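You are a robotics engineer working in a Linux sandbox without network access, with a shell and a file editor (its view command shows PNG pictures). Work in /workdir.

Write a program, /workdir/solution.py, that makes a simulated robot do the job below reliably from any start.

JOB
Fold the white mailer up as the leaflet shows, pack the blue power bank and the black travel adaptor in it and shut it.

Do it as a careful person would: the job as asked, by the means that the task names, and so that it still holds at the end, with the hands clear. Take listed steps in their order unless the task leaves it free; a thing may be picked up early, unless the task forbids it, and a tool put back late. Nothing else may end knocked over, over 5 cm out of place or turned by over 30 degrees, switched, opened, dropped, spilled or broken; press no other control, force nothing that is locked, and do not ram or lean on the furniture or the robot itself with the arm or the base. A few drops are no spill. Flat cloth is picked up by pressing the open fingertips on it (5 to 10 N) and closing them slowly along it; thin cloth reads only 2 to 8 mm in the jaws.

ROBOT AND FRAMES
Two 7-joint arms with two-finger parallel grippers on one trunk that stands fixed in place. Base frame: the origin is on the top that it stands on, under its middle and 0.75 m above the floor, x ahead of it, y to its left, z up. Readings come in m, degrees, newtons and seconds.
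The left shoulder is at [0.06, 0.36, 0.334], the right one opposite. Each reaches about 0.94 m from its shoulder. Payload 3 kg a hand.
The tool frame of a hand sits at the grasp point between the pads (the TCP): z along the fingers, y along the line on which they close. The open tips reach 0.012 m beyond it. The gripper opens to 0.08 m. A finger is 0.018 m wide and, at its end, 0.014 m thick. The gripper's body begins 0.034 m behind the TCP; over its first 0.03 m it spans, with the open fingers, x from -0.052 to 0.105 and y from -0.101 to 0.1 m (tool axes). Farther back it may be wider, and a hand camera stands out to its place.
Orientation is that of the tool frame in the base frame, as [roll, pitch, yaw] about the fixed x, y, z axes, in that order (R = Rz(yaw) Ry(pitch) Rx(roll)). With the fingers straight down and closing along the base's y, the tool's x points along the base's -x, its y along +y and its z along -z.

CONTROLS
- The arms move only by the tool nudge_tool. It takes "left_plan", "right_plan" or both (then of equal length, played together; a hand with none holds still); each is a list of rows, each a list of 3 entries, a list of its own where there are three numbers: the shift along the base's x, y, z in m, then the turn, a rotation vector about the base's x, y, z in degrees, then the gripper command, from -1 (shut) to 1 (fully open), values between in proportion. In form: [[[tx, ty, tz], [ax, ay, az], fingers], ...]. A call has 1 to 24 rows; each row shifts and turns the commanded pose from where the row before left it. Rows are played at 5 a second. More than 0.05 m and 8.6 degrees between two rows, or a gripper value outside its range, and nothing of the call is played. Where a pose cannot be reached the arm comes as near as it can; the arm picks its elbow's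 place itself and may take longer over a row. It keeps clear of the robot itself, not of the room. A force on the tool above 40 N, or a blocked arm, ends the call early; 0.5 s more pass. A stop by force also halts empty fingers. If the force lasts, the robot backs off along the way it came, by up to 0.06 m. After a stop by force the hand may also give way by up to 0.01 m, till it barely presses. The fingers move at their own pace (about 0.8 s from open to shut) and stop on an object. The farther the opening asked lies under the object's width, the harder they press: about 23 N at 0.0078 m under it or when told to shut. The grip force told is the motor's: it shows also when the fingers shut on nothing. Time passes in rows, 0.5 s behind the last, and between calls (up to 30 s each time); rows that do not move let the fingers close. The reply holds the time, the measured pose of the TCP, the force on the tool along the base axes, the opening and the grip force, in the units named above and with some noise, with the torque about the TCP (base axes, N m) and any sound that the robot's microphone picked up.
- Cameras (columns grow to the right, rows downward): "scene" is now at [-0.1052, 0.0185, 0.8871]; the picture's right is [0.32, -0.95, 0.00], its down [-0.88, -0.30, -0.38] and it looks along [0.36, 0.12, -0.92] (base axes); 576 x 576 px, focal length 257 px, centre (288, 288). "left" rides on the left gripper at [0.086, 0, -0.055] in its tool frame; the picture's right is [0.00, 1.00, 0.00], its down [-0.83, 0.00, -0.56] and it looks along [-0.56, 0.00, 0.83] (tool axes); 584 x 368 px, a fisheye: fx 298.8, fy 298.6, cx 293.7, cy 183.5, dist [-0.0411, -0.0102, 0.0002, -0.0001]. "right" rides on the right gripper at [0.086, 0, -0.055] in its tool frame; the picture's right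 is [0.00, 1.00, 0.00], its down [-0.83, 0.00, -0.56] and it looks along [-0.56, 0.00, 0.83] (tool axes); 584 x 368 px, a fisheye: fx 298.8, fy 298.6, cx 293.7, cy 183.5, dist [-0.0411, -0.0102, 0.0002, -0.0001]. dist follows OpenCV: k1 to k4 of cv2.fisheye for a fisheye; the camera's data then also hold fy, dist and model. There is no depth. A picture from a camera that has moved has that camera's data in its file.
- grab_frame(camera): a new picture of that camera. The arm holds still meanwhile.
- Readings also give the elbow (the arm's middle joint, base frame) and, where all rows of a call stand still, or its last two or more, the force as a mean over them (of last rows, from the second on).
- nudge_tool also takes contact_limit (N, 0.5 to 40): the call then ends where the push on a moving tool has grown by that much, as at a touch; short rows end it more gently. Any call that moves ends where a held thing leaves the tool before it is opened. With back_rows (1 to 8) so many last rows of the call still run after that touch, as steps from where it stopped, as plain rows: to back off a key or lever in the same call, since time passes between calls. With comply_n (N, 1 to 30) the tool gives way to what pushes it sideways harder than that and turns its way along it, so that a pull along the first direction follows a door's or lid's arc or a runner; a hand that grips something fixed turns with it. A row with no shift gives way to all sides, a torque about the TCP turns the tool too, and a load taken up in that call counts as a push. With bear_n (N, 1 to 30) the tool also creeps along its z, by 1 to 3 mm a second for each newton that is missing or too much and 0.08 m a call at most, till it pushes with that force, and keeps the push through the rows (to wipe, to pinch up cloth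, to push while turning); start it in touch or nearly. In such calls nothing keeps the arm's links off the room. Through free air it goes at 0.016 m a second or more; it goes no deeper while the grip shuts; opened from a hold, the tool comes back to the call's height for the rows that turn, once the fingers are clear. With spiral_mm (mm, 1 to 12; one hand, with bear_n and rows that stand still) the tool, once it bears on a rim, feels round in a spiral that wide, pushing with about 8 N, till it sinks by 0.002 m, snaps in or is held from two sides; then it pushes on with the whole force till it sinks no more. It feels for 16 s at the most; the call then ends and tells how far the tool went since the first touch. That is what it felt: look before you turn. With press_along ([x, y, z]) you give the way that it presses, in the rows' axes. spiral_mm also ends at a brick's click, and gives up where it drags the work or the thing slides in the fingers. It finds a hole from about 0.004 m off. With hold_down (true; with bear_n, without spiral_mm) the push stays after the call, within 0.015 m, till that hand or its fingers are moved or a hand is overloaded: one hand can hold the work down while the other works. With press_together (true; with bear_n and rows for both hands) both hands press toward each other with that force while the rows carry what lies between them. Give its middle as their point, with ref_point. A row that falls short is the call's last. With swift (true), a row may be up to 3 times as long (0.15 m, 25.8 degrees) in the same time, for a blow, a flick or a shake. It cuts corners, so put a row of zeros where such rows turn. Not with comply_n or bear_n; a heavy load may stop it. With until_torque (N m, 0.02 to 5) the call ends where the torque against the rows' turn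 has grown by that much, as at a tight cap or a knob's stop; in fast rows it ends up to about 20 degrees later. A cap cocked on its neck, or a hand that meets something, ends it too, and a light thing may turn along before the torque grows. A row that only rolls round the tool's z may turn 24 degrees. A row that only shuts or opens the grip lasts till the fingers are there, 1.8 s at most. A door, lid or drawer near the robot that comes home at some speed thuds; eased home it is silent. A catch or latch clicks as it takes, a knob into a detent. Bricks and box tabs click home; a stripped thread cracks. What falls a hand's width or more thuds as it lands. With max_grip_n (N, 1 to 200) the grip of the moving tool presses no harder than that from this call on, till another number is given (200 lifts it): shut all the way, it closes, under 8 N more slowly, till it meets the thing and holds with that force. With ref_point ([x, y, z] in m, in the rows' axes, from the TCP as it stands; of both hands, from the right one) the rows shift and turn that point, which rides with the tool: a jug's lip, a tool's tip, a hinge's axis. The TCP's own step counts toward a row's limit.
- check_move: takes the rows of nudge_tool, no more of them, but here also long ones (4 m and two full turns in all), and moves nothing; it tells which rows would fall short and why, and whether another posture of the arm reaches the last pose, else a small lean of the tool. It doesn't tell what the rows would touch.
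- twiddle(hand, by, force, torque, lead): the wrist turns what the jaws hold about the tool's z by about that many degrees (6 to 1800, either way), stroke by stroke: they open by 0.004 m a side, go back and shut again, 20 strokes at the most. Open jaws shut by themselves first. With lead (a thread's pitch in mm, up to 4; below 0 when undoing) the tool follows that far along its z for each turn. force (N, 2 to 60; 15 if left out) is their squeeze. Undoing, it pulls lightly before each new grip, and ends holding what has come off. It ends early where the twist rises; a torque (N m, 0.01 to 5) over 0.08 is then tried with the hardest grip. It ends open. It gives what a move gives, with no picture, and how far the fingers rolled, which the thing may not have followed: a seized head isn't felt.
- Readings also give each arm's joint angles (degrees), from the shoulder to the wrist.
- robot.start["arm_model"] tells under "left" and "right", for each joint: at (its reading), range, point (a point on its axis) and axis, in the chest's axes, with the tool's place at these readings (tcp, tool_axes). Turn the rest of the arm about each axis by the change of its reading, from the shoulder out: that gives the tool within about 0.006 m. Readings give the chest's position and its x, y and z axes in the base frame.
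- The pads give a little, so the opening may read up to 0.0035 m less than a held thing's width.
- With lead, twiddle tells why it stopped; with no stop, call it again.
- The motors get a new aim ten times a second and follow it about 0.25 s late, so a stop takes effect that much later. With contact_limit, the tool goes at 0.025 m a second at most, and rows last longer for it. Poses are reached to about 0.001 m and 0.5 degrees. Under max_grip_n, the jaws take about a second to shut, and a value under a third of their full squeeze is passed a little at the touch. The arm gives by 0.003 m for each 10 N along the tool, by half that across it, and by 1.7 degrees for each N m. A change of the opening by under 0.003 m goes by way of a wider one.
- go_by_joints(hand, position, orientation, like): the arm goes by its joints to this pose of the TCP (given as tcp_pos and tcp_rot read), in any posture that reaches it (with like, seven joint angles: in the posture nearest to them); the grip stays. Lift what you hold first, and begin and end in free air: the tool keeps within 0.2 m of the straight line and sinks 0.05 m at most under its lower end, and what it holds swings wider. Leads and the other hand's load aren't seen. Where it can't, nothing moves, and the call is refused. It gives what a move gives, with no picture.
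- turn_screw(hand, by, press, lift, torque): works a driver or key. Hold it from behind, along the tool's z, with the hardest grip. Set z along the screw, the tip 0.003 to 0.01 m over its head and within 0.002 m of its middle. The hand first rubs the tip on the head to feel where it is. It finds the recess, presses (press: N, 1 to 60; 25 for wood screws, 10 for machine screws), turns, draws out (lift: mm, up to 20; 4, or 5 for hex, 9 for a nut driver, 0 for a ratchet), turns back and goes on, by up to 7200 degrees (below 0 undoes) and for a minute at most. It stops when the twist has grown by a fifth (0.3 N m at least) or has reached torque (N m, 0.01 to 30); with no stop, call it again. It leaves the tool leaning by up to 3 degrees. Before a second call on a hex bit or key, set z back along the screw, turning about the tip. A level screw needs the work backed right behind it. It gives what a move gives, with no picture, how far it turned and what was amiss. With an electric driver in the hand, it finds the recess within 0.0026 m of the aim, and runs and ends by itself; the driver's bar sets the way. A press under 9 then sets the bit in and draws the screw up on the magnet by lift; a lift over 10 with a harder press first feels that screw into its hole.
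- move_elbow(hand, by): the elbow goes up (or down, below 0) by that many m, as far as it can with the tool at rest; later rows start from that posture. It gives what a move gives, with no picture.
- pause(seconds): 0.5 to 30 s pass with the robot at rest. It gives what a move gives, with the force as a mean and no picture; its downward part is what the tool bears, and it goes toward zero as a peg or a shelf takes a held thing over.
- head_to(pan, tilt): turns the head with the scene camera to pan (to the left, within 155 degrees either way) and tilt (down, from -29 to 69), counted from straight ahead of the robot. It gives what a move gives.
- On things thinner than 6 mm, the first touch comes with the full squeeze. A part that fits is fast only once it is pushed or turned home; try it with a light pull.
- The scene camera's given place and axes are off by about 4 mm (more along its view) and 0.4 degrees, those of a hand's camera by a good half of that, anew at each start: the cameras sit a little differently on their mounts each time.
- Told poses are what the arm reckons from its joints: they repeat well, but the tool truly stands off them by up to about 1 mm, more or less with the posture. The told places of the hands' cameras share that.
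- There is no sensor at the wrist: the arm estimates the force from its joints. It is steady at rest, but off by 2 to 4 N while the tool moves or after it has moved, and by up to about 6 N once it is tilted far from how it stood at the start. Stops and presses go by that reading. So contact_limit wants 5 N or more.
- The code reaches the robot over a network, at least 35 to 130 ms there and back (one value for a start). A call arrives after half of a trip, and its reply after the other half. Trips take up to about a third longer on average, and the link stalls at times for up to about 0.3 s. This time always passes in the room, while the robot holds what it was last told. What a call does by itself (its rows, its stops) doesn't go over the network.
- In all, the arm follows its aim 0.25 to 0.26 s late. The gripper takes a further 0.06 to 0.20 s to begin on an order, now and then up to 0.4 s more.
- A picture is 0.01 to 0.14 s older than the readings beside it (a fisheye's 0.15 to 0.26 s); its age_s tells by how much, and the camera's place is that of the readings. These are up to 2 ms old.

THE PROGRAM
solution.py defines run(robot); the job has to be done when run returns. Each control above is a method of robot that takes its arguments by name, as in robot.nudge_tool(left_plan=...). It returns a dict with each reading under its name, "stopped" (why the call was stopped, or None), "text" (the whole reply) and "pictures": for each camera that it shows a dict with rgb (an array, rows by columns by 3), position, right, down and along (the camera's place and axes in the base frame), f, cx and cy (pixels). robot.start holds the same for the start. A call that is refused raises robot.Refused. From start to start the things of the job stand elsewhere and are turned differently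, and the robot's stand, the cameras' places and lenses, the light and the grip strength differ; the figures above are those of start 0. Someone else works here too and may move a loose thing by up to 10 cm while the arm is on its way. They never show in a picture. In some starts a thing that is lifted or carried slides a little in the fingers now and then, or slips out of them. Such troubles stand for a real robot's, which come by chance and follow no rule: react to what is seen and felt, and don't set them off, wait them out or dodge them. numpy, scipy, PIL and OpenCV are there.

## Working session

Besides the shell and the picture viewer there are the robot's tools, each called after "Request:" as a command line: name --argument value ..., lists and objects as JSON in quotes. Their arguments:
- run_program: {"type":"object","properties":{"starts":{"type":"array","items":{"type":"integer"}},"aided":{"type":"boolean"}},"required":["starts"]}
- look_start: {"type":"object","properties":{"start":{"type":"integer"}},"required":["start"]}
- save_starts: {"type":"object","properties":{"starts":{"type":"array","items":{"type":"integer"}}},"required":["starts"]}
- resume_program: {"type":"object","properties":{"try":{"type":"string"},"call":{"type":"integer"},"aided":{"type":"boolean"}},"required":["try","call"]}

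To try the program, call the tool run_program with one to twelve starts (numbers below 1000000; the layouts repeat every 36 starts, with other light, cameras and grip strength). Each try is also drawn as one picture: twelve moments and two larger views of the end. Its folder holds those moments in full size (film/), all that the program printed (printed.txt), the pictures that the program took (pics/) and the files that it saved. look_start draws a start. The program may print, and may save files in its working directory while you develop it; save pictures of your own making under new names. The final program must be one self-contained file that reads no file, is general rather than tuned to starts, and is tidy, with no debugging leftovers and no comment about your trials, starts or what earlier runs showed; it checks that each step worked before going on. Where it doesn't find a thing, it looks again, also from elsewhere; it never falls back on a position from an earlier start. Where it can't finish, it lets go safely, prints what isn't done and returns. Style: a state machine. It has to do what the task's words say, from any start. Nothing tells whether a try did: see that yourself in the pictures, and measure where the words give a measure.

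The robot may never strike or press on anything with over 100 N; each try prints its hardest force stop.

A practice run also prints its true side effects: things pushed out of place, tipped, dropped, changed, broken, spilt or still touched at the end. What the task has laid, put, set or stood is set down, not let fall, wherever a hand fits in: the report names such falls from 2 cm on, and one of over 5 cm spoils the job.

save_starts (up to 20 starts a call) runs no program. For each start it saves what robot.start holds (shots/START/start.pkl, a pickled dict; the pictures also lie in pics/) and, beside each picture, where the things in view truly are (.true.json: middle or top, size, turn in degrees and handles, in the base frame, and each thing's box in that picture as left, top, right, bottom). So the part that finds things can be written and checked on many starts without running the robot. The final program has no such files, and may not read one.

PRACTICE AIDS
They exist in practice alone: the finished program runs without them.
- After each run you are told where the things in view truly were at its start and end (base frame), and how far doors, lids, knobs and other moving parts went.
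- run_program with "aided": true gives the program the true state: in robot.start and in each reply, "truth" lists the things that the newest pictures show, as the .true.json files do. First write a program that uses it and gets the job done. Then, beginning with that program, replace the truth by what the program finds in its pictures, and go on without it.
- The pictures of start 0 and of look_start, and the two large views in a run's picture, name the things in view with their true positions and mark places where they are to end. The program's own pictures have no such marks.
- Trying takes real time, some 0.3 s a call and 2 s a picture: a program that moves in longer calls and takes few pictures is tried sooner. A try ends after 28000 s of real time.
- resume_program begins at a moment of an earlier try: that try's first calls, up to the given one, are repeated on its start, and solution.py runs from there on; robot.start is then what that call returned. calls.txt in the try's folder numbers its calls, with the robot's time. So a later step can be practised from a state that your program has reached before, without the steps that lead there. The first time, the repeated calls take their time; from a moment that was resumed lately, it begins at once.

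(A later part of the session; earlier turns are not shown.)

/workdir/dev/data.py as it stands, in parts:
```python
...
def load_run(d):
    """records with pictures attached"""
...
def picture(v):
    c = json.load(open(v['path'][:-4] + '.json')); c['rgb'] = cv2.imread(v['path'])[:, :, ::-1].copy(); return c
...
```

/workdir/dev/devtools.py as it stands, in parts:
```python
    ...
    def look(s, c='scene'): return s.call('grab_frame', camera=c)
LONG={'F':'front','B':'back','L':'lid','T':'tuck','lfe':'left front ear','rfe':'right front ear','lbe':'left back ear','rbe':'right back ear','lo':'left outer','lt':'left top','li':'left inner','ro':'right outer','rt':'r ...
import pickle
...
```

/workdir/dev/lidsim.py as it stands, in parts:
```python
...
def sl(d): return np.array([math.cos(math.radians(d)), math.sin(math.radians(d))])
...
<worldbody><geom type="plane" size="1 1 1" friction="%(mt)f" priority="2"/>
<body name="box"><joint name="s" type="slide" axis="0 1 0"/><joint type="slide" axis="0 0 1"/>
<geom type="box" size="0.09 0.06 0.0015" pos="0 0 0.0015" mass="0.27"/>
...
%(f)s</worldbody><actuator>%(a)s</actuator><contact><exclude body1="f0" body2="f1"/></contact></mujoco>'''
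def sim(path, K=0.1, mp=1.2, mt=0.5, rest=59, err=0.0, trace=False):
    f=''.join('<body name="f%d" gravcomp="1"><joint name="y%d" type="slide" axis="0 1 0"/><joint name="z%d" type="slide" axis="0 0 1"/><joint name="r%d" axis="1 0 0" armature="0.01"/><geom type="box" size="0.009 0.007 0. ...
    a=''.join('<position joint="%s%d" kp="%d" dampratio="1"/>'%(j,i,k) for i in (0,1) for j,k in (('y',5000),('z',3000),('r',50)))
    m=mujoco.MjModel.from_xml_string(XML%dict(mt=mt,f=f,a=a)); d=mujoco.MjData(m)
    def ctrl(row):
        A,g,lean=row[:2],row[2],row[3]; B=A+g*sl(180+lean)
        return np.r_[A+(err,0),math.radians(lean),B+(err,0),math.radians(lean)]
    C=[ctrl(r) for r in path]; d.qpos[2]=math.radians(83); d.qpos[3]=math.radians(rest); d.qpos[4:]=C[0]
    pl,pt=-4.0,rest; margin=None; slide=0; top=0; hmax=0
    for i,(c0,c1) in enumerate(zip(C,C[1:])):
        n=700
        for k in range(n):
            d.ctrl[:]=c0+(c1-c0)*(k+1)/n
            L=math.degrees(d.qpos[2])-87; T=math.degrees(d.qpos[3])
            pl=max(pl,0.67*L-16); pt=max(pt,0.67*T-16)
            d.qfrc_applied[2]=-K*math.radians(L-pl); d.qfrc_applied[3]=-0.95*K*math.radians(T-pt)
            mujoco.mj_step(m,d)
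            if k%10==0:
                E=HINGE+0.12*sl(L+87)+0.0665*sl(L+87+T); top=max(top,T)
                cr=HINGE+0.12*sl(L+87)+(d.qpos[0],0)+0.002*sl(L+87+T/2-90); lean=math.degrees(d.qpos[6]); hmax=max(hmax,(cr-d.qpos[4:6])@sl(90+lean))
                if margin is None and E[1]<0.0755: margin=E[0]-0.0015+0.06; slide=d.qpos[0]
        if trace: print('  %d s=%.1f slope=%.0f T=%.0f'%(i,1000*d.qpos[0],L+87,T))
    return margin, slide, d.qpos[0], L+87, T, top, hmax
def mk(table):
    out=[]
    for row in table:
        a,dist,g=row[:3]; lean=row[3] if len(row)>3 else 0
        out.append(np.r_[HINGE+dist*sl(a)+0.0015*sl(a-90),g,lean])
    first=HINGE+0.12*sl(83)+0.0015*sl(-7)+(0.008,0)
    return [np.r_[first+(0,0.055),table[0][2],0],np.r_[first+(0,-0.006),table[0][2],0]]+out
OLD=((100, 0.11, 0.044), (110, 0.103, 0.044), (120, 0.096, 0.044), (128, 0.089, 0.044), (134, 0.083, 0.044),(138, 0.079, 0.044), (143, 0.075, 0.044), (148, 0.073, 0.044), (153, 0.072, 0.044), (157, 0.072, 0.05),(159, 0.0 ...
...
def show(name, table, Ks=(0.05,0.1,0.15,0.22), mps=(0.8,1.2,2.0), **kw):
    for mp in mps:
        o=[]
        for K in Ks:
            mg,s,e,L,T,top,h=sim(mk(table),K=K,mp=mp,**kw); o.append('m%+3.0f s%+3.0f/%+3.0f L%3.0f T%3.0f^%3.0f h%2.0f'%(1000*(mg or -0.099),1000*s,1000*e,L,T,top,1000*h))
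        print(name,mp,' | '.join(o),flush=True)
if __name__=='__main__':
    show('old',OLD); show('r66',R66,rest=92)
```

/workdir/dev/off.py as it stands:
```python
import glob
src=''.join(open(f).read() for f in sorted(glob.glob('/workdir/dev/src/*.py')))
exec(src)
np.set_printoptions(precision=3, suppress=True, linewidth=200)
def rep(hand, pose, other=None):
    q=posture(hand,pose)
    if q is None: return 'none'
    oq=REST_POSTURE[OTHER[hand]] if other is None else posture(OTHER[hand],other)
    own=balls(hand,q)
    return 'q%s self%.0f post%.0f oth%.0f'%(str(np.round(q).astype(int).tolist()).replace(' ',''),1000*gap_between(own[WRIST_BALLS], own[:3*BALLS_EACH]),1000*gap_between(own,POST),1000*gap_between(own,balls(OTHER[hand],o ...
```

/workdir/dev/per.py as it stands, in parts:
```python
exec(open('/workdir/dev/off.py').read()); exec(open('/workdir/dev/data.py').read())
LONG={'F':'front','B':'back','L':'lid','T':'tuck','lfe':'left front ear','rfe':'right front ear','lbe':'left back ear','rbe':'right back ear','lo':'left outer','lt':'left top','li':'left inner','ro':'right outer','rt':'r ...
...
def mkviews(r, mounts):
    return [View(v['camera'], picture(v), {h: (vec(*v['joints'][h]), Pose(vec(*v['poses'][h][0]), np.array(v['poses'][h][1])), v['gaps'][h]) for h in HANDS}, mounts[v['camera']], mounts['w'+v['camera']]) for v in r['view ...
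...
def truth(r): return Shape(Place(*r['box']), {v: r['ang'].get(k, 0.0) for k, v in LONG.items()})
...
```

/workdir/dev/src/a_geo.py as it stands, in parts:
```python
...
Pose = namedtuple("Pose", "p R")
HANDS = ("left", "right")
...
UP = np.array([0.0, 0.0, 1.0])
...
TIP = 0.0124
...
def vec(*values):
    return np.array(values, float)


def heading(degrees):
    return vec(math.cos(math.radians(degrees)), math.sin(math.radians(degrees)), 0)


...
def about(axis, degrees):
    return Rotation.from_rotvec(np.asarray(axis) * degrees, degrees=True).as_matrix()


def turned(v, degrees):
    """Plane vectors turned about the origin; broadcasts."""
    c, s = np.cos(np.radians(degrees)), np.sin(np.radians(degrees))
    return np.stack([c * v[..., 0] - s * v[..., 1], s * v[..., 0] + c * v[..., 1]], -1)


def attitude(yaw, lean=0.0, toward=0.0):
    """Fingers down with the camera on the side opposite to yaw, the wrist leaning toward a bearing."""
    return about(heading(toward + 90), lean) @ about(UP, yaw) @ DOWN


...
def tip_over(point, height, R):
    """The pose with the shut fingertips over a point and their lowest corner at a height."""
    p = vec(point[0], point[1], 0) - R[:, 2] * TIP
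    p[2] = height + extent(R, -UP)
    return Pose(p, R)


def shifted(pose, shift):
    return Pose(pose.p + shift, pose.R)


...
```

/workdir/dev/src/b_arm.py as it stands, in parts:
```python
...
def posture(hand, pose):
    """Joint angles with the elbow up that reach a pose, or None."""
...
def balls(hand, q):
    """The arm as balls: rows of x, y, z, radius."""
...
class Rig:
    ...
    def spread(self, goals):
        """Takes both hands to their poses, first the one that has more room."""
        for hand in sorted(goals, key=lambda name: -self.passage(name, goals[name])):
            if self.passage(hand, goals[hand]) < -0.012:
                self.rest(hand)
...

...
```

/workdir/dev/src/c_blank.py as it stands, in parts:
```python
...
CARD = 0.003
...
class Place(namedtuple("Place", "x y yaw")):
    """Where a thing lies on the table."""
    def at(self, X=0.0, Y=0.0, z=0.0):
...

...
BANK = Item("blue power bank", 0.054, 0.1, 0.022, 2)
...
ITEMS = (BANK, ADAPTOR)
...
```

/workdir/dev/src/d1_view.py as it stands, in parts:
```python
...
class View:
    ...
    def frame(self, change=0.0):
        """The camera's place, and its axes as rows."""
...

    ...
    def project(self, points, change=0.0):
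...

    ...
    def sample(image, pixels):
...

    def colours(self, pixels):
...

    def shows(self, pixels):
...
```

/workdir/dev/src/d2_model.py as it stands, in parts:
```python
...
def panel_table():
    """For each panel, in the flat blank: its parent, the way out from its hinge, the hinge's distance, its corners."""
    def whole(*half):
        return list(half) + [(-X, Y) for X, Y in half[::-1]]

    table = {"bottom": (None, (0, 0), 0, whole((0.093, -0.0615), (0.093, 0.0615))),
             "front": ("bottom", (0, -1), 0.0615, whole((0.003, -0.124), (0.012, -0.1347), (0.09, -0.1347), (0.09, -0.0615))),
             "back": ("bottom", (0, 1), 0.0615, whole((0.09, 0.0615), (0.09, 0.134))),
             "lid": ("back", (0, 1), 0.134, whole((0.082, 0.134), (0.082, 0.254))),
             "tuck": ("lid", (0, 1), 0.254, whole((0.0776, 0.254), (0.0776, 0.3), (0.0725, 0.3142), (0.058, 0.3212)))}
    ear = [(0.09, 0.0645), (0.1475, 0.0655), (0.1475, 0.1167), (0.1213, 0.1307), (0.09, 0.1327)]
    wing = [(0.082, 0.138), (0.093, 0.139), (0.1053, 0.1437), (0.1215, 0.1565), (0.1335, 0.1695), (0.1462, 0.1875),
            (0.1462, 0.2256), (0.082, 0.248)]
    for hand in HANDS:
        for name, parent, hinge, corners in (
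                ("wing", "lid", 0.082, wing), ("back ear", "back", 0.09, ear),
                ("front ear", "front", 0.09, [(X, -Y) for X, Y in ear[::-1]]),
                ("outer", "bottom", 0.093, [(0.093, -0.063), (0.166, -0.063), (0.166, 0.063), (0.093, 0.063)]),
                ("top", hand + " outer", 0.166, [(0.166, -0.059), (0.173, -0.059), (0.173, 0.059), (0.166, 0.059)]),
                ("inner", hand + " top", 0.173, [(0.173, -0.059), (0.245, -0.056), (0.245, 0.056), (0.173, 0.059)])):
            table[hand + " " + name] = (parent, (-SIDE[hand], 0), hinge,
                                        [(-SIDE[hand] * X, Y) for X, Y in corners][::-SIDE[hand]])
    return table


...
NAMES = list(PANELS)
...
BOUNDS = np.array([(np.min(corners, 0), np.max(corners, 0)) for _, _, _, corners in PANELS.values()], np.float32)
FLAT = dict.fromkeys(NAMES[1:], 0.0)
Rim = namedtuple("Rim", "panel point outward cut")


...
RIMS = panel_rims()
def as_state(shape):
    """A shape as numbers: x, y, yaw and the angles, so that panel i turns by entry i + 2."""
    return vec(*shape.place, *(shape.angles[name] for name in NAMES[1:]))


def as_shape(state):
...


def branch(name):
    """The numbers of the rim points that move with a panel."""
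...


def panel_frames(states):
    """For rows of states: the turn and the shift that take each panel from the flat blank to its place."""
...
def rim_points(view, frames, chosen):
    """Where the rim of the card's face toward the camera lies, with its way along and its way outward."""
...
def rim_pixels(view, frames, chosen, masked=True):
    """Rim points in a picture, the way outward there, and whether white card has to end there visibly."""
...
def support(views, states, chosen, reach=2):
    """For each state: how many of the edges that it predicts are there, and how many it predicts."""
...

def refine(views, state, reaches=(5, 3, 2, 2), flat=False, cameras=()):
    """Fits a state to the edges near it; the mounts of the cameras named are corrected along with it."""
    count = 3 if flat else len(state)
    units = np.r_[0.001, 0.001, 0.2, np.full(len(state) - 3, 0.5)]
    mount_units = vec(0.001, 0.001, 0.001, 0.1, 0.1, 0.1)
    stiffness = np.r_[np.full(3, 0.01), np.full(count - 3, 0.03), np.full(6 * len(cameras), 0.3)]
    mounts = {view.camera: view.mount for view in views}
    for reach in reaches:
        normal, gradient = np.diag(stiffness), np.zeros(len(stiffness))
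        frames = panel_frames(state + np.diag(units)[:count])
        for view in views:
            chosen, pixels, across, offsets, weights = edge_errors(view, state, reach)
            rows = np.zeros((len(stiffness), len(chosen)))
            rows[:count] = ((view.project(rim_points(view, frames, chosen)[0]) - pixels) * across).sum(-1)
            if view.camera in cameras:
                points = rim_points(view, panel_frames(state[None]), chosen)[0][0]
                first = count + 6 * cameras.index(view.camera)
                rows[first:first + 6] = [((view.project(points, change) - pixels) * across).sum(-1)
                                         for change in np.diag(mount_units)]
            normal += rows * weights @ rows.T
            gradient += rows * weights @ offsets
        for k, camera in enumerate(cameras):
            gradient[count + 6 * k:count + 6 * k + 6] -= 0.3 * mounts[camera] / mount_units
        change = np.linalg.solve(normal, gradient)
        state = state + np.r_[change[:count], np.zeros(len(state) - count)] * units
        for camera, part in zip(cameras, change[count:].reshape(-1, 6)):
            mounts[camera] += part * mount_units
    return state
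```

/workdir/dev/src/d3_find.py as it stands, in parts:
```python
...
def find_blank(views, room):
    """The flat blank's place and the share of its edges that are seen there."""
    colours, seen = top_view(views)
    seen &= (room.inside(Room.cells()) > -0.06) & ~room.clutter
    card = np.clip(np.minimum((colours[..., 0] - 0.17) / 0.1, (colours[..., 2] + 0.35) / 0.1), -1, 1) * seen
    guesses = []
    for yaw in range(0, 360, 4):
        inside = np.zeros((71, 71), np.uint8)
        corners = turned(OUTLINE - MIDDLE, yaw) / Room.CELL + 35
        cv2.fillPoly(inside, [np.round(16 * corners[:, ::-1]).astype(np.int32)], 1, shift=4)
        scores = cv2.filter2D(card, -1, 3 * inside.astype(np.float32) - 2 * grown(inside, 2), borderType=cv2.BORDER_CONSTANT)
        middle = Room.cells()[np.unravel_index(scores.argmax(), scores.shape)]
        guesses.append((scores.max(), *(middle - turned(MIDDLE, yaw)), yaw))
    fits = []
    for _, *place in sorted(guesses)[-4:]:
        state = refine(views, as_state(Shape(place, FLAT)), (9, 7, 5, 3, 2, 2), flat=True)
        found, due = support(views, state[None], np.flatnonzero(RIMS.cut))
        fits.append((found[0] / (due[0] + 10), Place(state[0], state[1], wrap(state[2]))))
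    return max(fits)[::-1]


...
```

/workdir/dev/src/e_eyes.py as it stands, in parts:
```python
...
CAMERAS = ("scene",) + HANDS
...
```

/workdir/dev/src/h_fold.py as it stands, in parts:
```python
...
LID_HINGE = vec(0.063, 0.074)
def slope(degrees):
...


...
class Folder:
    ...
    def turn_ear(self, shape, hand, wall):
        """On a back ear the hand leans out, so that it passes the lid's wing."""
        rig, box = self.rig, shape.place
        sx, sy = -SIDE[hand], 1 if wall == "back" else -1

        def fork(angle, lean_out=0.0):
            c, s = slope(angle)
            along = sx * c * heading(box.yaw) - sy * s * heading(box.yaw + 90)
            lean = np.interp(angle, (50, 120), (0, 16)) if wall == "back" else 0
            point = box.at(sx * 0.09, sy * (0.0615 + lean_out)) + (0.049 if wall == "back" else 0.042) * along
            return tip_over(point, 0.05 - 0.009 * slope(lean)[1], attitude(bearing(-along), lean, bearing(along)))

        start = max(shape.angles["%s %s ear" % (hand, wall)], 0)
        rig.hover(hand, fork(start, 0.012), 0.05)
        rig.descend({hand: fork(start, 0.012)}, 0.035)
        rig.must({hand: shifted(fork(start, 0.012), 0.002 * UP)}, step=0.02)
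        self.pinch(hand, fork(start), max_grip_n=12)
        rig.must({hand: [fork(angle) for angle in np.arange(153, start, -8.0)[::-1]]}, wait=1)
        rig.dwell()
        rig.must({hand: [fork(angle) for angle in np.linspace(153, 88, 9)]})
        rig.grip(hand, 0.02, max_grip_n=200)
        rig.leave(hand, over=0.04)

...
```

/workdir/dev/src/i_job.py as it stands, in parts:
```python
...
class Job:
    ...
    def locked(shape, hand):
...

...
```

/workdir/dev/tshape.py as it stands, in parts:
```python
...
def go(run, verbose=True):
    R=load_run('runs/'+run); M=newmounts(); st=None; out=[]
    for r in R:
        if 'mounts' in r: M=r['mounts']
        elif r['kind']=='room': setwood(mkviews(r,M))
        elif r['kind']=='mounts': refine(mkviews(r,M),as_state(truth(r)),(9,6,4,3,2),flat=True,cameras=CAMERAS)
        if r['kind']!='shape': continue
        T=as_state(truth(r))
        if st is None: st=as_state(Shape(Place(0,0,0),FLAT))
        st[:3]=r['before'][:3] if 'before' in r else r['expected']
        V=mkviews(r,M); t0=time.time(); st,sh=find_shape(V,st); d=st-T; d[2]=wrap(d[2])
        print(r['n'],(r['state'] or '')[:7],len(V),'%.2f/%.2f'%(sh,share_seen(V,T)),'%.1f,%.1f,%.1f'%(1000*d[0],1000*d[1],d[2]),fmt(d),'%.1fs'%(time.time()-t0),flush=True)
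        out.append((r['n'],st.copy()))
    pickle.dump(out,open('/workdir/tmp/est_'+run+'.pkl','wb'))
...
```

```bash
cd /workdir; cat > tmp/k1.py <<'EOF'
exec(open('/workdir/dev/off.py').read())
def rt(box,a,d,g,lean=0,X=0):
    Y,z=LID_HINGE+d*slope(a)+CARD/2*slope(a-90)+g/2*slope(180+lean); R=attitude(box.yaw+180,lean,box.yaw-90)
    return Pose(box.at(X,Y,z)-TIP*R[:,2],R)
print('hold')
for box in (Place(0.28,0,-90),Place(0.29,-0.06,-90),Place(0.29,-0.06,-110),Place(0.28,-0.04,-135),Place(0.28,0,-150),Place(0.28,-0.04,-60)):
  for pitch in (0,20):
    R=about(heading(box.yaw+180),pitch)@attitude(box.yaw,35,box.yaw+180); L=Pose(box.at(-0.098,-0.02,0.072)-TIP*R[:,2],R)
    print(tuple(box),pitch,rep('left',L,rt(box,150,0.06,0.06,X=-0.02)),'|',rep('right',rt(box,181,0.066,0.08,X=-0.02),L))
print('wedge')
for box in (Place(0.28,0,-90),Place(0.29,0.08,-90),Place(0.28,0.03,-120),Place(0.27,0.0,-150),Place(0.26,0,-180)):
    print(tuple(box),' | '.join(rep('right',rt(box,a,0.082,0.044,l)).split(' post')[0] for a,l in ((124,0),(136,12),(150,26),(181,0))))
EOF
python3 tmp/k1.py
```

```text
hold
(0.28, 0, -90) 0 none | q[65,9,0,152,0,18,-25] self202 post69 oth-999
(0.28, 0, -90) 20 q[29,3,12,163,87,38,-125] self154 post165 oth28 | q[65,9,0,152,0,18,-25] self202 post69 oth41
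(0.29, -0.06, -90) 0 q[-12,30,48,169,-19,-29,-44] self49 post111 oth65 | q[60,4,0,161,0,15,-30] self163 post82 oth58
(0.29, -0.06, -90) 20 q[27,8,21,156,90,34,-121] self189 post141 oth25 | q[60,4,0,161,0,15,-30] self163 post82 oth38
(0.29, -0.06, -110) 0 q[22,10,25,153,88,27,-147] self198 post169 oth13 | q[60,6,0,158,0,16,-10] self176 post89 oth20
(0.29, -0.06, -110) 20 q[24,14,16,147,60,42,-117] self231 post193 oth24 | q[60,6,0,158,0,16,-10] self176 post89 oth35
(0.28, -0.04, -135) 0 q[22,14,17,145,54,39,-145] self235 post221 oth12 | q[61,9,0,153,0,18,16] self201 post120 oth17
(0.28, -0.04, -135) 20 q[24,20,13,135,34,55,-119] self263 post222 oth25 | q[61,9,0,153,0,18,16] self201 post120 oth37
(0.28, 0, -150) 0 q[20,17,14,140,39,47,-148] self253 post221 oth14 | q[62,14,0,145,0,21,32] self233 post110 oth21
(0.28, 0, -150) 20 q[26,23,9,130,23,62,-125] self278 post222 oth17 | q[62,14,0,145,0,21,32] self233 post110 oth34
(0.28, -0.04, -60) 0 none | q[61,3,0,163,0,14,-59] self154 post95 oth-999
(0.28, -0.04, -60) 20 none | q[61,3,0,163,0,14,-59] self154 post95 oth-999
wedge
(0.28, 0, -90) q[59,-3,0,153,0,30,-31] self202 | q[60,-2,1,156,-29,22,-3] self202 | q[71,2,-7,155,-66,25,35] self209 | q[64,7,0,156,0,17,-26] self189
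(0.29, 0.08, -90) q[63,8,0,138,0,34,-27] self254 | q[73,8,-7,142,-23,26,-4] self252 | q[86,12,-18,142,-52,26,27] self260 | q[67,16,0,141,0,23,-23] self245
(0.28, 0.03, -120) q[61,1,0,147,0,31,1] self223 | q[69,4,-4,146,-22,33,24] self243 | q[81,10,-10,142,-39,40,43] self261 | q[66,13,0,147,0,21,6] self225
(0.27, 0.0, -150) q[60,-3,0,153,0,30,30] self201 | q[66,3,-2,146,-16,38,47] self238 | q[76,12,-7,138,-24,50,58] self268 | q[64,11,0,149,0,20,34] self217
(0.26, 0, -180) q[61,-3,0,153,0,30,61] self198 | q[65,5,-1,143,-8,43,70] self243 | q[70,15,-3,131,-11,58,74] self282 | q[63,12,0,147,0,20,63] self224
```

```bash
cd /workdir; python3 - <<'EOF'
s=open('dev/lidsim.py').read()
s=s.replace("""    C=[ctrl(r) for r in path];""","""    P=[path[0]]
    for r in path[1:]:
        q=P[-1]
        if abs(r[2]-q[2])>1e-6: P.append(np.r_[q[:2]-(r[2]-q[2])/2*sl(180+q[3]),r[2],q[3]])
        P.append(r)
    path=P
    C=[ctrl(r) for r in path];""")
s=s.replace("A+(err,0)","A+err").replace("B+(err,0)","B+err").replace("err=0.0","err=(0,0)").replace("n=700","n=500")
s=s.replace("np.r_[first+(0,0.055),table[0][2],0],np.r_[first+(0,-0.006),table[0][2],0]]","np.r_[first+(0,0.055),table[0][2],out[0][3]],np.r_[first+(0,-0.004),table[0][2],out[0][3]]]")
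s=s.replace("if trace: print('  %d s=%.1f slope=%.0f T=%.0f'%(i,1000*d.qpos[0],L+87,T))","if trace: print('  %d s=%.1f slope=%.0f T=%.0f'%(i,1000*d.qpos[0],L+87,T), np.round(d.actuator_force[[0,1,3,4]]))")
open('dev/lidsim.py','w').write(s)
EOF
cat > tmp/l1.py <<'EOF'
exec(open('/workdir/dev/lidsim.py').read().replace('__main__','x'))
def W(g=0.038,d=0.082,s0=108,l0=-15,top=153):
    T=[(96,0.11,g,l0),(102,0.10,g,l0),(106,0.09,g,l0),(s0,d,g,l0)]
    T+=[(a,d,g,l0+a-s0) for a in np.linspace(s0,top,7)[1:]]
    l=l0+top-s0
    T+=[(155,d,g+0.005,l-4),(157,d,g+0.01,l-9),(158,d,g+0.018,l/2),(160,d,g+0.026,l/4),(163,d,g+0.034,0),(168,d,g+0.034,0),(175,d,g+0.034,0),(181,d,g+0.034,0)]
    return T
if __name__=='__main__':
  for kw in (dict(),dict(l0=-20),dict(g=0.042,d=0.076),dict(g=0.042,d=0.076,l0=-20)):
    print(kw); show('',W(**kw),Ks=(0.2,0.45),mps=(0.6,0.7,0.85,1.0,1.3))
  sim(mk(W()),K=0.3,mp=0.9,trace=True)
EOF
time python3 tmp/l1.py
```

```text
{}
 0.6 m-17 s+17/+18 L177 T 39^126 h25 | m-33 s+27/+22 L176 T 45^118 h25
 0.7 m-17 s+17/+18 L177 T 39^125 h26 | m-34 s+25/+15 L176 T 46^118 h28
 0.85 m -1 s+11/ +6 L148 T104^122 h31 | m -9 s+14/+14 L176 T 46^117 h32
 1.0 m+12 s +4/ +3 L180 T 88^120 h33 | m +9 s +4/ -1 L180 T 89^117 h33
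 1.3 m-99 s +0/+97 L113 T 63^118 h112 | m-41 s+44/+45 L177 T 41^116 h 2
{'l0': -20}
 0.6 m-22 s+16/+16 L177 T 38^124 h22 | m-36 s+25/+16 L176 T 45^113 h24
 0.7 m-21 s+17/+17 L177 T 38^121 h25 | m-32 s+21/+11 L176 T 46^114 h27
 0.85 m +1 s +7/ +3 L180 T 88^118 h30 | m -9 s+11/+12 L176 T 45^113 h31
 1.0 m+11 s +2/ +0 L180 T 88^117 h31 | m +6 s +3/ -4 L180 T 89^114 h30
 1.3 m-26 s+20/+10 L177 T 38^115 h18 | m +6 s +3/ -5 L180 T 89^114 h30
{'g': 0.042, 'd': 0.076}
 0.6 m-11 s+19/+20 L177 T 41^128 h31 | m-31 s+29/+23 L176 T 48^123 h28
 0.7 m-11 s+19/+20 L177 T 41^129 h30 | m-23 s+24/+15 L176 T 49^122 h32
 0.85 m +2 s+12/ +9 L180 T 88^125 h34 | m -2 s+13/ +8 L148 T103^121 h36
 1.0 m+13 s +6/ +6 L180 T 88^124 h36 | m+10 s +6/ +2 L180 T 89^120 h38
 1.3 m-99 s +0/+126 L116 T 66^121 h109 | m-99 s +0/+93 L113 T 64^119 h111
{'g': 0.042, 'd': 0.076, 'l0': -20}
 0.6 m-16 s+18/+18 L177 T 41^126 h27 | m-32 s+26/+16 L176 T 48^119 h28
 0.7 m-15 s+18/+18 L177 T 40^125 h28 | m-27 s+23/+13 L176 T 48^119 h30
 0.85 m +5 s +8/ +5 L180 T 88^122 h33 | m -1 s+10/ +5 L148 T103^118 h34
 1.0 m+11 s +5/ +3 L180 T 88^121 h35 | m +9 s +4/ -1 L180 T 89^117 h36
 1.3 m-99 s +0/+125 L116 T 64^118 h109 | m-24 s+22/+16 L176 T 47^116 h20
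  0 s=0.0 slope=82 T=83 [ 0. -0.  1. -3.]
  1 s=0.0 slope=97 T=83 [-0.  0.  1. -4.]
  2 s=0.0 slope=102 T=94 [-0.  0.  2. -5.]
  3 s=0.0 slope=106 T=107 [ 0. -0.  3. -7.]
  4 s=0.0 slope=109 T=118 [ 0. -0.  4. -8.]
  5 s=0.0 slope=116 T=119 [-0. -0.  5. -8.]
  6 s=4.4 slope=125 T=114 [-2.  0.  6. -5.]
  7 s=5.4 slope=133 T=112 [-4. -0.  7. -3.]
  8 s=6.4 slope=140 T=110 [-4. -1.  7. -2.]
  9 s=7.4 slope=147 T=108 [-4. -1.  7. -1.]
  10 s=8.6 slope=155 T=106 [-4. -2.  7. -0.]
  11 s=9.7 slope=155 T=104 [ 0.  0. -0.  0.]
  12 s=8.8 slope=157 T=104 [-3. -3.  0. -0.]
  13 s=8.8 slope=157 T=104 [ 0. -0. -0.  0.]
  14 s=7.9 slope=158 T=103 [-3. -3.  0. -0.]
  15 s=7.9 slope=158 T=103 [ 0. -0.  0.  0.]
  16 s=6.8 slope=159 T=103 [-3. -2.  0. -0.]
  17 s=6.8 slope=159 T=103 [-0. -0.  0.  0.]
  18 s=5.0 slope=160 T=102 [-3. -2.  0. -0.]
  19 s=5.0 slope=160 T=102 [-0. -0.  0.  0.]
  20 s=2.6 slope=163 T=101 [-3. -2.  0. -0.]
  21 s=2.5 slope=167 T=99 [-3. -3.  0.  0.]
  22 s=2.5 slope=174 T=94 [-2. -3. -0. -0.]
  23 s=2.5 slope=180 T=89 [-2. -3.  0.  0.]
real	0m11.884s
user	0m11.771s
sys	0m0.053s
```

```bash
cd /workdir; python3 - <<'EOF'
s=open('dev/lidsim.py').read()
s=s.replace('<body name="box"><joint name="s" type="slide" axis="0 1 0"/>','<body name="box"><joint name="s" type="slide" axis="0 1 0" range="-1 %(stop)f" limited="true"/>').replace("dict(mt=mt,","dict(stop=stop,mt=mt,").replace("trace=False","trace=False, stop=1.0")
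s=s.replace("top=max(top,T)","top=max(top,T); fmax=max(fmax,np.abs(d.actuator_force[[0,1,3,4]]).max())").replace("hmax=0","hmax=0; fmax=0").replace("top, hmax","top, hmax, fmax").replace("top,h=","top,h,f=").replace("h%2.0f'","h%2.0f f%2.0f'").replace("1000*h))","1000*h,f))")
open('dev/lidsim.py','w').write(s)
EOF
cat > tmp/l1.py <<'EOF'
exec(open('/workdir/dev/lidsim.py').read().replace('__main__','x'))
END=((157,0.064,0.06),(159,0.064,0.066),(161,0.064,0.073),(164,0.066,0.08),(172,0.066,0.08),(181,0.066,0.08))
A=((100,0.11,0.044),(108,0.104,0.044),(114,0.1,0.048),(120,0.093,0.054),(127,0.084,0.054),(133,0.076,0.054),(138,0.069,0.054),(143,0.064,0.054),(148,0.063,0.054),(154,0.063,0.054))+END
for n,t in (('old',OLD),('A',A)):
  show(n,t,Ks=(0.2,0.4),mps=(0.6,0.85,1.0,1.3),stop=0.0001)
  for err in ((0.003,0),(-0.003,0),(0,0.003),(0,-0.003)): show(n+str(err),t,Ks=(0.3,),mps=(0.9,),stop=0.0001,err=err)
EOF
time python3 tmp/l1.py
cat > tmp/k1.py <<'EOF'
exec(open('/workdir/dev/off.py').read())
def rt(box,a,d,g,X=0):
    Y,z=LID_HINGE+d*slope(a)+CARD/2*slope(a-90); return tip_over(box.at(X,Y-g/2),z,attitude(box.yaw+180))
for box in (Place(0.28,0,-90),Place(0.28,0.03,-90),Place(0.28,0.03,-80),Place(0.28,0,-75)):
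  for lean,X in ((35,-0.02),(42,-0.02)):
    R=attitude(box.yaw-90,lean,box.yaw+90); L=tip_over(box.at(X,0.072),0.056,R)
    print(tuple(box),lean,rep('left',L).split(' self')[0],[rep('left',L,rt(box,*a,X=0.0)).split('oth')[1] for a in ((83,0.12,0.03),(112,0.1,0.044),(135,0.075,0.054),(154,0.063,0.054),(181,0.066,0.08))], rep('left',shifted(L,box.at(0,0.08,0.04)-box.at()),rt(box,83,0.12,0.03)), 'low %.3f'%(lambda b:(b[:,2]-b[:,3]).min())(balls('left',posture('left',L))[30:]))
EOF
python3 tmp/k1.py
```

```text
old 0.6 m +8 s +0/ -4 L180 T 89^112 h26 f 8 | m +5 s +1/ -6 L179 T 89^109 h28 f13
old 0.85 m +8 s +0/ -5 L180 T 89^112 h28 f14 | m +5 s +1/ -6 L179 T 89^109 h28 f23
old 1.0 m +8 s +0/ -5 L180 T 89^112 h28 f16 | m +5 s +1/ -5 L179 T 89^109 h27 f26
old 1.3 m -8 s +4/ -2 L177 T 44^107 h21 f155 | m -7 s +5/ -1 L176 T 50^106 h22 f149
old(0.003, 0) 0.9 m+12 s +1/ -5 L180 T 89^115 h30 f21
old(-0.003, 0) 0.9 m -1 s +1/ -3 L176 T 47^106 h23 f134
old(0, 0.003) 0.9 m +4 s +1/ -2 L175 T 53^109 h27 f19
old(0, -0.003) 0.9 m +9 s +1/ -6 L182 T 87^112 h28 f21
A 0.6 m +9 s +0/ -7 L180 T 89^114 h27 f 7 | m +6 s +1/-11 L179 T 90^110 h29 f12
A 0.85 m +8 s +0/ -9 L180 T 89^113 h35 f12 | m +5 s +0/ -9 L179 T 90^111 h35 f19
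A 1.0 m +7 s +0/ -9 L180 T 89^113 h35 f14 | m +4 s +0/ -9 L179 T 90^111 h35 f24
A 1.3 m -8 s +4/ -5 L176 T 45^110 h24 f175 | m-15 s +4/ -5 L176 T 51^108 h25 f170
A(0.003, 0) 0.9 m+11 s +0/ -9 L179 T 90^116 h37 f15
A(-0.003, 0) 0.9 m -0 s +2/ -6 L176 T 48^108 h27 f163
A(0, 0.003) 0.9 m +3 s +0/ -4 L175 T 54^110 h35 f16
A(0, -0.003) 0.9 m +8 s +0/ -9 L182 T 87^113 h35 f18
(0.28, 0, -90) 35 q[31,26,10,126,21,58,-155] ['-62', '-21', '12', '16', '24'] q[28,28,8,113,17,69,-155] self334 post223 oth-2 low 0.050
(0.28, 0, -90) 42 q[29,29,11,122,22,65,-156] ['-62', '-6', '34', '27', '33'] q[26,33,9,107,18,77,-155] self348 post222 oth19 low 0.036
(0.28, 0.03, -90) 35 q[29,23,9,130,21,57,-157] ['-59', '-22', '11', '16', '24'] q[26,26,7,116,16,68,-157] self325 post222 oth-7 low 0.050
(0.28, 0.03, -90) 42 q[27,27,10,125,22,65,-159] ['-62', '-6', '34', '27', '33'] q[24,30,8,111,18,76,-158] self339 post222 oth16 low 0.036
(0.28, 0.03, -80) 35 q[25,21,11,135,26,53,-155] ['-58', '-21', '18', '16', '24'] q[22,22,8,123,21,64,-154] self308 post221 oth2 low 0.050
(0.28, 0.03, -80) 42 q[23,24,12,131,27,60,-156] ['-62', '-6', '34', '27', '33'] q[19,26,9,118,22,72,-155] self322 post221 oth19 low 0.036
(0.28, 0, -75) 35 q[25,22,13,134,30,51,-151] ['-56', '-21', '20', '16', '24'] q[22,22,9,124,24,62,-150] self307 post221 oth2 low 0.050
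(0.28, 0, -75) 42 q[22,25,14,130,31,58,-153] ['-60', '-7', '34', '27', '33'] q[19,26,10,120,25,69,-152] self320 post221 oth18 low 0.036
real	0m7.796s
user	0m7.488s
sys	0m0.105s
```

```bash
cd /workdir; ls runs/068_start3/ runs/068_start3/film | tr '\n' ' '; grep -n "^== \(lid\|pack\)" runs/068_start3/log.txt | head
```

```text
runs/068_start3/: calls.txt clutter.pkl film film.png log.txt pics printed.txt records.pkl snaps.pkl solution.py  runs/068_start3/film: 00_0s.png 01_82s.png 02_206s.png 03_341s.png 04_480s.png 05_702s.png 06_939s.png 07_1069s.png 08_1175s.png 09_1270s.png 10_1447s.png 11_1520s.png 608:== pack [593] t=1036
629:== pack [609] t=1062
653:== pack [632] t=1105
690:== pack [671] t=1168
706:== pack [686] t=1185
738:== pack [717] t=1235
746:== lid [724] t=1242
756:== lid [733] t=1262
788:== lid [766] t=1304
815:== lid [794] t=1338
```

View /workdir/runs/068_start3/film/09_1270s.png

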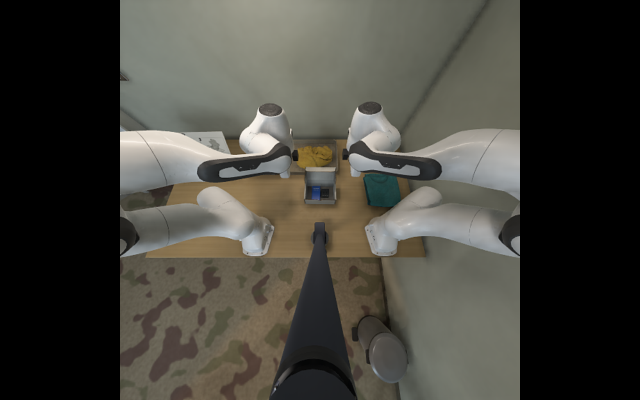

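```bash
cd /workdir; python3 - <<'EOF'
import pickle
S=pickle.load(open('runs/068_start3/snaps.pkl','rb')); k=max(S)
for n,t in S[k]['things'].items():
    if not n.startswith('white mailer '): print(n, {a:b for a,b in t.items() if a!='name'})
EOF
```

```text
white mailer {'centre': [0.37, -0.004, 0.002], 'size': [0.186, 0.123, 0.003], 'yaw': -89.0, 'tilt': 0, 'foot_top_z': [0.0, 0.003]}
blue power bank {'centre': [0.377, 0.024, 0.014], 'size': [0.054, 0.1, 0.022], 'yaw': -89.0, 'tilt': 0, 'foot_top_z': [0.003, 0.025]}
black travel adaptor {'centre': [0.381, -0.035, 0.016], 'size': [0.05, 0.056, 0.026], 'yaw': -89.0, 'tilt': 0, 'foot_top_z': [0.003, 0.029]}
yellow long-sleeved t-shirt {'centre': [0.575, 0.043, 0.024], 'corners': [[0.484, 0.132, 0.012], [0.529, -0.073, 0.018], [0.671, -0.045, 0.011], [0.639, 0.16, 0.022]], 'top_z': 0.061, 'own_corners': [[0.636, 0.084, 0.009], [0.641, 0.044, 0.006], [0.612, -0.035, 0.008], [0.498, 0.05, 0.006]], 'lies_open': 0.18, 'neck': [0.6, -0.039, 0.006]}
laundry tray {'centre': [0.569, 0.188, 0.02], 'size': [0.62, 0.275, 0.04], 'yaw': -89.0, 'tilt': 0, 'foot_top_z': [0.0, 0.04]}
red t-shirt {'centre': [0.558, 0.339, 0.023], 'corners': [[0.446, 0.335, 0.01], [0.539, 0.211, 0.013], [0.683, 0.251, 0.021], [0.574, 0.473, 0.016]], 'top_z': 0.053, 'own_corners': [[0.642, 0.308, 0.007], [0.559, 0.294, 0.025], [0.526, 0.385, 0.006], [0.637, 0.224, 0.006]], 'lies_open': 0.25, 'neck': [0.466, 0.343, 0.008]}
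folded teal t-shirt {'centre': [0.305, -0.398, 0.031], 'size': [0.215, 0.244, 0.021], 'yaw': -89.0, 'tilt': 0, 'foot_top_z': [0.021, 0.041]}
mailer leaflet {'centre': [0.481, 0.743, 0.133], 'size': [0.42, 0.193, 0.265], 'yaw': -88.0, 'tilt': 0, 'foot_top_z': [0.0, 0.265]}
```

```bash
cd /workdir; python3 - <<'EOF'
import re
s=open('dev/src/d2_model.py').read()
s=s.replace('''def refine(views, state, reaches=(5, 3, 2, 2), flat=False, cameras=()):
    """Fits a state to the edges near it; the mounts of the cameras named are corrected along with it."""
    count = 3 if flat else len(state)
    units = np.r_[0.001, 0.001, 0.2, np.full(len(state) - 3, 0.5)]
    mount_units''','''def refine(views, state, reaches, loose=(), cameras=()):
    """Fits a state's place and loose panels to the edges near it, and the mounts of the cameras named."""
    steps = np.diag(np.r_[0.001, 0.001, 0.2, np.full(len(state) - 3, 0.5)])[[0, 1, 2] + [ENTRY[name] for name in loose]]
    count = len(steps)
    mount_units''')
s=s.replace("frames = panel_frames(state + np.diag(units)[:count])","frames = panel_frames(state + steps)")
s=s.replace("state = state + np.r_[change[:count], np.zeros(len(state) - count)] * units","state = state + change[:count] @ steps")
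s=s.replace("FLAT = dict.fromkeys(NAMES[1:], 0.0)\n","FLAT = dict.fromkeys(NAMES[1:], 0.0)\nENTRY = {name: index + 2 for index, name in enumerate(NAMES)}\n")
s=s.replace('"""A shape as numbers: x, y, yaw and the angles, so that panel i turns by entry i + 2."""','"""A shape as numbers: x, y, yaw, and each panel\'s angle at its ENTRY."""')
open('dev/src/d2_model.py','w').write(s)
for f in ('dev/src/d3_find.py','dev/src/e_eyes.py'):
    s=open(f).read(); s=s.replace(', flat=True',''); open(f,'w').write(s)
EOF
cat > dev/src/d4_shape.py <<'EOF'


# ---------------------------------------------------------------------------- finding the mailer's shape

EVERY_RIM = np.arange(len(RIMS.panel))
SIDE_PARTS = ("outer", "top", "inner")
LOCKED = {"outer": 90, "top": 80, "inner": 99, "front ear": 90, "back ear": 90}
# The angles that a side can have: sprung back, or locked.
SIDE_OPTIONS = [(outer, min(turn, 10 + 0.4 * turn), max(0, 0.6 * turn - 10))
                for outer in range(0, 70, 5) for turn in range(0, 150, 9) if turn < 30 + 2 * outer] + [(90, 80, 99)]


def of(hand, parts):
    return [hand + " " + part for part in parts]


def merit(views, states, chosen, reach):
    found, due = support(views, states, chosen, reach)
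    return found - 0.4 * due


def share_seen(views, state):
    found, due = support(views, state[None], EVERY_RIM)
    return found[0] / (due[0] + 5)


def scan_panels(views, state, loose):
    """Tries the angles that the loose panels can have; gives the best state and the panels that are still free in it."""
    state, held = state.copy(), []

    def angle(name):
        return state[ENTRY[name]]

    def put(names, angles):
        state[[ENTRY[name] for name in names]] = angles

    def scan(names, options):
        if names[0] in loose and names[0] not in held:
            states = np.tile(state, (len(options) + 1, 1))
            states[1:, [ENTRY[name] for name in names]] = np.reshape(options, (len(options), -1))
            change = np.abs(states - state).sum(1)
            state[:] = states[(merit(views, states, branch(names[0]), 3) - np.minimum(change / 10, 1.5) - change / 100).argmax()]

    free = np.arange(0, 125, 5)
    for hand in HANDS:
        scan(of(hand, SIDE_PARTS), SIDE_OPTIONS)
        if angle(hand + " outer") > 80:
            put(of(hand, LOCKED), list(LOCKED.values()))
            put(["front", "back"], (89, 87))
            held += of(hand, LOCKED) + ["front", "back"]
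    scan(["front"], free)
    scan(["back", "lid"], [(back, slope - back) for back in free[:21] for slope in range(-20, 25, 5)])
    if held:
        scan(["lid"], np.arange(-20, 184, 3) - angle("back"))
    for hand, wall in itertools.product(HANDS, ("front", "back")):
        if angle(wall) > 45:
            scan(["%s %s ear" % (hand, wall)], free)
    if angle("back") + angle("lid") > 152:
        put(["tuck", "left wing", "right wing"], (86 + 0.9 * (182 - angle("back") - angle("lid")), 89, 89))
        held += ["tuck", "left wing", "right wing"]
    for name in ("tuck", "left wing", "right wing"):
        scan([name], free)
    return state, [name for name in loose if name not in held]


def search_place(views, state, distance, angle):
    """The state shifted and turned, by up to that much, to where its edges show best."""
    steps = np.linspace(-distance, distance, 2 * round(distance / 0.006) + 1)
    shifts = np.array([(x, y, 0) for x in steps for y in steps])
    turns = np.linspace(-angle, angle, 2 * round(angle / 2.5) + 1)
    scores, frames = np.zeros((len(turns), len(shifts))), panel_frames(state[None])
    for view in views:
        _, across, sharp = (part[0] for part in rim_pixels(view, frames, EVERY_RIM, masked=False))
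        chosen = np.flatnonzero(sharp)[::3]
        points = rim_points(view, frames, chosen)[0][0] - (state[0], state[1], 0)
        step = across[chosen] * (2 if view.camera == "scene" else 4)
        for row, turn in zip(scores, turns):
            pixels = view.project(points @ about(UP, turn).T + (shifts + (state[0], state[1], 0))[:, None])
            fall = view.sample(view.whiteness, pixels - step) - view.sample(view.whiteness, pixels + step)
            row += ((np.clip(fall / 0.3, 0, 1) - 0.3) * view.shows(pixels)).sum(1)
    turn, shift = np.unravel_index(scores.argmax(), scores.shape)
    return state + np.r_[shifts[shift, :2], turns[turn], np.zeros(len(state) - 3)]


def find_shape(views, state, loose):
    """The state that the pictures show, starting from the one expected, and the share of its edges that are seen."""
    best = (0.0, state)
    for distance, angle in ((0, 0), (0.018, 5), (0.12, 15)):
        fit = refine(views, search_place(views, state, distance, angle), (4, 3))
        for _ in range(2):
            fit, free = scan_panels(views, fit, loose)
            fit = refine(views, fit, (4, 3, 2), free)
        best = max(best, (share_seen(views, fit), fit), key=lambda option: option[0])
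        if distance and best[0] > 0.75:
            break
    return best[::-1]


def find_packed(views, box):
    """The items whose colour covers enough of the mailer's bottom, with their X in it."""
    spots = np.array([(X, Y) for X in np.arange(-0.08, 0.081, 0.004) for Y in np.arange(-0.056, 0.057, 0.004)])
    packed = {}
    for item in ITEMS:
        points, votes, looks = np.c_[box.spread(spots), np.full(len(spots), CARD + item.height)], 0, 0
        for view in views:
            eye, pixels = view.frame()[0], view.project(points)
            at_rim = points + (eye - points) * (0.075 - points[0, 2]) / (eye[2] - points[0, 2])
            seen = view.shows(pixels) & (np.abs(turned(at_rim[:, :2] - box[:2], -box.yaw)) < (0.082, 0.058)).all(1)
            blue, _, bright = (view.colours(pixels) - view.wood).T
            votes += seen * (blue > 1.0 if item == BANK else (blue < 0.85) & (bright < -0.7))
            looks += seen
        covered = votes > 0.4 * looks
        if covered.sum() * 0.004 ** 2 > 0.4 * item.width * item.length:
            packed[item] = float(spots[covered, 0].mean())
    return packed
EOF
python3 - <<'EOF'
s=open('/workdir/dev/tshape.py').read()
s=s.replace("refine(mkviews(r,M),as_state(truth(r)),(9,6,4,3,2),flat=True,cameras=CAMERAS)","refine(mkviews(r,M),as_state(truth(r)),(9,6,4,3,2),cameras=CAMERAS)")
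s=s.replace("V=mkviews(r,M); t0=time.time(); st,sh=find_shape(V,st);","""V=mkviews(r,M); t0=time.time(); loose=NAMES[1:]
        if r['state'] in ('left_side','pack','lid'): loose=[n for n in loose if n not in of('right',LOCKED)]
        if r['state'] in ('pack','lid'): loose=[n for n in loose if n not in of('left',LOCKED)]
        if len(V)==2:
            loose=of(V[1].camera,SIDE_PARTS)+['front','back','lid']
        st,sh=find_shape(V,st,loose);""")
s=s.replace("        out.append(","        if r['state'] in ('pack','lid'): print('     ',{k.name[:4]:round(v,3) for k,v in find_packed(V,as_shape(st).place).items()}, {k[:4]:np.round(turned(vec(*t['centre'][:2])-T[:2],-T[2]),3).tolist() for k,t in r['things'].items()})\n        out.append(")
open('/workdir/dev/tshape.py','w').write(s)
EOF
python3 dev/tshape.py 068_start3 | tail -42 | cut -c1-150
```

```text
# 068_start3
228 tuck 3 0.99/0.99 0.9,0.8,-0.0  1.2s
255 tuck 3 0.99/0.99 0.8,1.2,-0.2  1.1s
268 wings 3 0.99/0.99 0.7,1.0,-0.2  1.2s
291 wings 3 0.95/0.94 0.4,0.7,-0.1  1.0s
320 back 3 0.97/0.96 0.1,0.5,-0.1  1.1s
351 front 3 0.96/0.96 0.1,0.5,0.1  0.9s
385 left_ea 3 0.95/0.95 0.6,0.6,-0.1  1.3s
403 right_e 3 0.95/0.95 0.1,0.3,0.1  1.4s
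437 right_e 3 0.92/0.92 0.2,0.5,-0.1  1.4s
463 right_s 2 0.83/0.94 0.6,0.5,0.2 F-9 B-54 L+30 lfe-4 rt-4 ri+4 0.7s
475 right_s 3 0.93/0.93 -0.0,0.6,-0.1 rt+6 1.2s
501 right_s 2 0.68/0.88 0.5,-1.1,-0.2 B-68 L+46 lfe-4 ri-5 1.1s
533 right_s 3 0.91/0.92 -2.2,0.7,-0.3  0.5s
560 left_si 2 0.89/0.87 -0.3,2.2,-0.5 lbe-9 0.3s
593 left_si 3 0.93/0.93 0.7,0.5,0.1  0.5s
616 pack 3 0.93/0.93 0.8,0.6,0.1  0.3s
      {} {'blue': [-0.72, -0.103], 'blac': [0.401, 0.253]}
639 pack 3 0.93/0.93 0.9,0.6,0.1  0.3s
      {} {'blue': [-0.684, -0.039], 'blac': [0.401, 0.253]}
678 pack 3 0.93/0.92 1.0,0.8,-0.0  0.4s
      {'blue': -0.026, 'blac': -0.062} {'blue': [-0.026, 0.004], 'blac': [0.401, 0.252]}
693 pack 3 0.93/0.93 1.0,0.7,0.1  0.4s
      {'blue': -0.026, 'blac': -0.064} {'blue': [-0.026, 0.004], 'blac': [0.401, 0.252]}
724 pack 3 0.93/0.92 1.1,0.8,-0.0  0.3s
      {'blue': -0.025, 'blac': -0.028} {'blue': [-0.026, 0.005], 'blac': [0.03, 0.006]}
740 lid 3 0.87/0.87 0.9,0.6,0.1  0.3s
      {'blue': -0.03, 'blac': -0.008} {'blue': [-0.026, 0.004], 'blac': [0.03, 0.007]}
773 lid 3 0.89/0.88 -0.1,1.0,-0.0 lw-4 rw+4 0.3s
      {'blac': -0.006} {'blue': [-0.026, 0.007], 'blac': [0.03, 0.009]}
801 lid 3 0.90/0.89 -0.1,0.6,-0.1 lw+7 rw+6 0.4s
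      {'blac': 0.001} {'blue': [-0.027, 0.008], 'blac': [0.031, 0.01]}
829 lid 3 0.90/0.90 -0.3,0.5,-0.1 lw+4 0.4s
      {'blac': -0.002} {'blue': [-0.027, 0.007], 'blac': [0.032, 0.009]}
857 lid 3 0.88/0.89 -0.9,0.4,-0.4 lw+17 0.3s
      {'blac': 0.001} {'blue': [-0.027, 0.007], 'blac': [0.032, 0.009]}
885 lid 3 0.87/0.88 -1.5,0.9,-0.2 lw+16 0.3s
      {'blac': -0.001} {'blue': [-0.028, 0.007], 'blac': [0.032, 0.009]}
913 lid 3 0.88/0.88 -1.3,0.9,-0.4 lw+17 0.3s
      {'blac': 0.001} {'blue': [-0.027, 0.007], 'blac': [0.032, 0.009]}
941 lid 3 0.89/0.87 0.3,0.9,0.4 L-8 T+9 0.2s
      {} {'blue': [-0.028, 0.007], 'blac': [0.031, 0.01]}
```

```bash
cd /workdir; cat > tmp/t9.py <<'EOF'
exec(open('/workdir/dev/per.py').read())
R=load_run('runs/068_start3'); rows=[]
for r in R:
    if r['kind']=='shape' and r['n'] in (616,693,724,740):
        V=mkviews(r,r['mounts']); box=truth(r).place; row=[]
        for v in V:
            px=v.project(box.at(0,0,0.04)); c=np.round(px).astype(int); h=45 if v.camera=='scene' else 100
            im=np.pad(np.array(v.picture['rgb']),((100,100),(100,100),(0,0)))[c[1]+100-h:c[1]+100+h,c[0]+100-h:c[0]+100+h]
            row.append(cv2.resize(im,(250,250),interpolation=cv2.INTER_CUBIC))
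            print(r['n'],v.camera,[np.round(v.colours(v.project(box.at(X,0.01,0.027))[None])[0]-v.wood,2).tolist() for X in (-0.06,-0.026,0.03)])
        rows.append(np.vstack(row))
cv2.imwrite('tmp/pk.png',np.hstack(rows)[...,::-1])
EOF
python3 tmp/t9.py | sed 's/\([0-9]\.[0-9][0-9]\)[0-9]*/\1/g'
```

```text
616 scene [[0.38, -0.07, -0.04], [0.37, -0.06, 0.29], [0.38, -0.06, 0.32]]
616 left [[0.37, -0.06, 0.42], [0.39, -0.06, 0.48], [0.38, -0.06, 0.46]]
616 right [[0.36, -0.06, -0.28], [0.37, -0.05, 0.27], [0.36, -0.06, 0.34]]
693 scene [[0.51, -0.1, -0.35], [1.29, -0.18, -0.11], [0.37, -0.06, 0.23]]
693 left [[0.47, -0.09, 0.08], [1.73, -0.09, -0.19], [0.38, -0.06, 0.41]]
693 right [[0.37, -0.08, -0.4], [1.69, -0.1, -0.21], [0.36, -0.06, 0.24]]
724 scene [[0.54, -0.11, -0.43], [1.29, -0.19, -0.09], [0.44, -0.09, -0.61]]
724 left [[0.46, -0.09, 0.1], [1.74, -0.11, -0.19], [0.5, -0.06, -0.89]]
724 right [[0.38, -0.06, -0.36], [1.71, -0.11, -0.2], [0.47, -0.09, -0.82]]
740 scene [[0.57, -0.1, -0.85], [1.59, -0.13, -0.51], [0.57, -0.06, -1.18]]
740 left [[0.47, -0.08, -0.06], [1.25, -0.16, -0.47], [0.36, -0.05, -0.02]]
740 right [[0.4, -0.07, -0.85], [0.24, -0.02, -0.21], [0.39, -0.04, -0.81]]
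```

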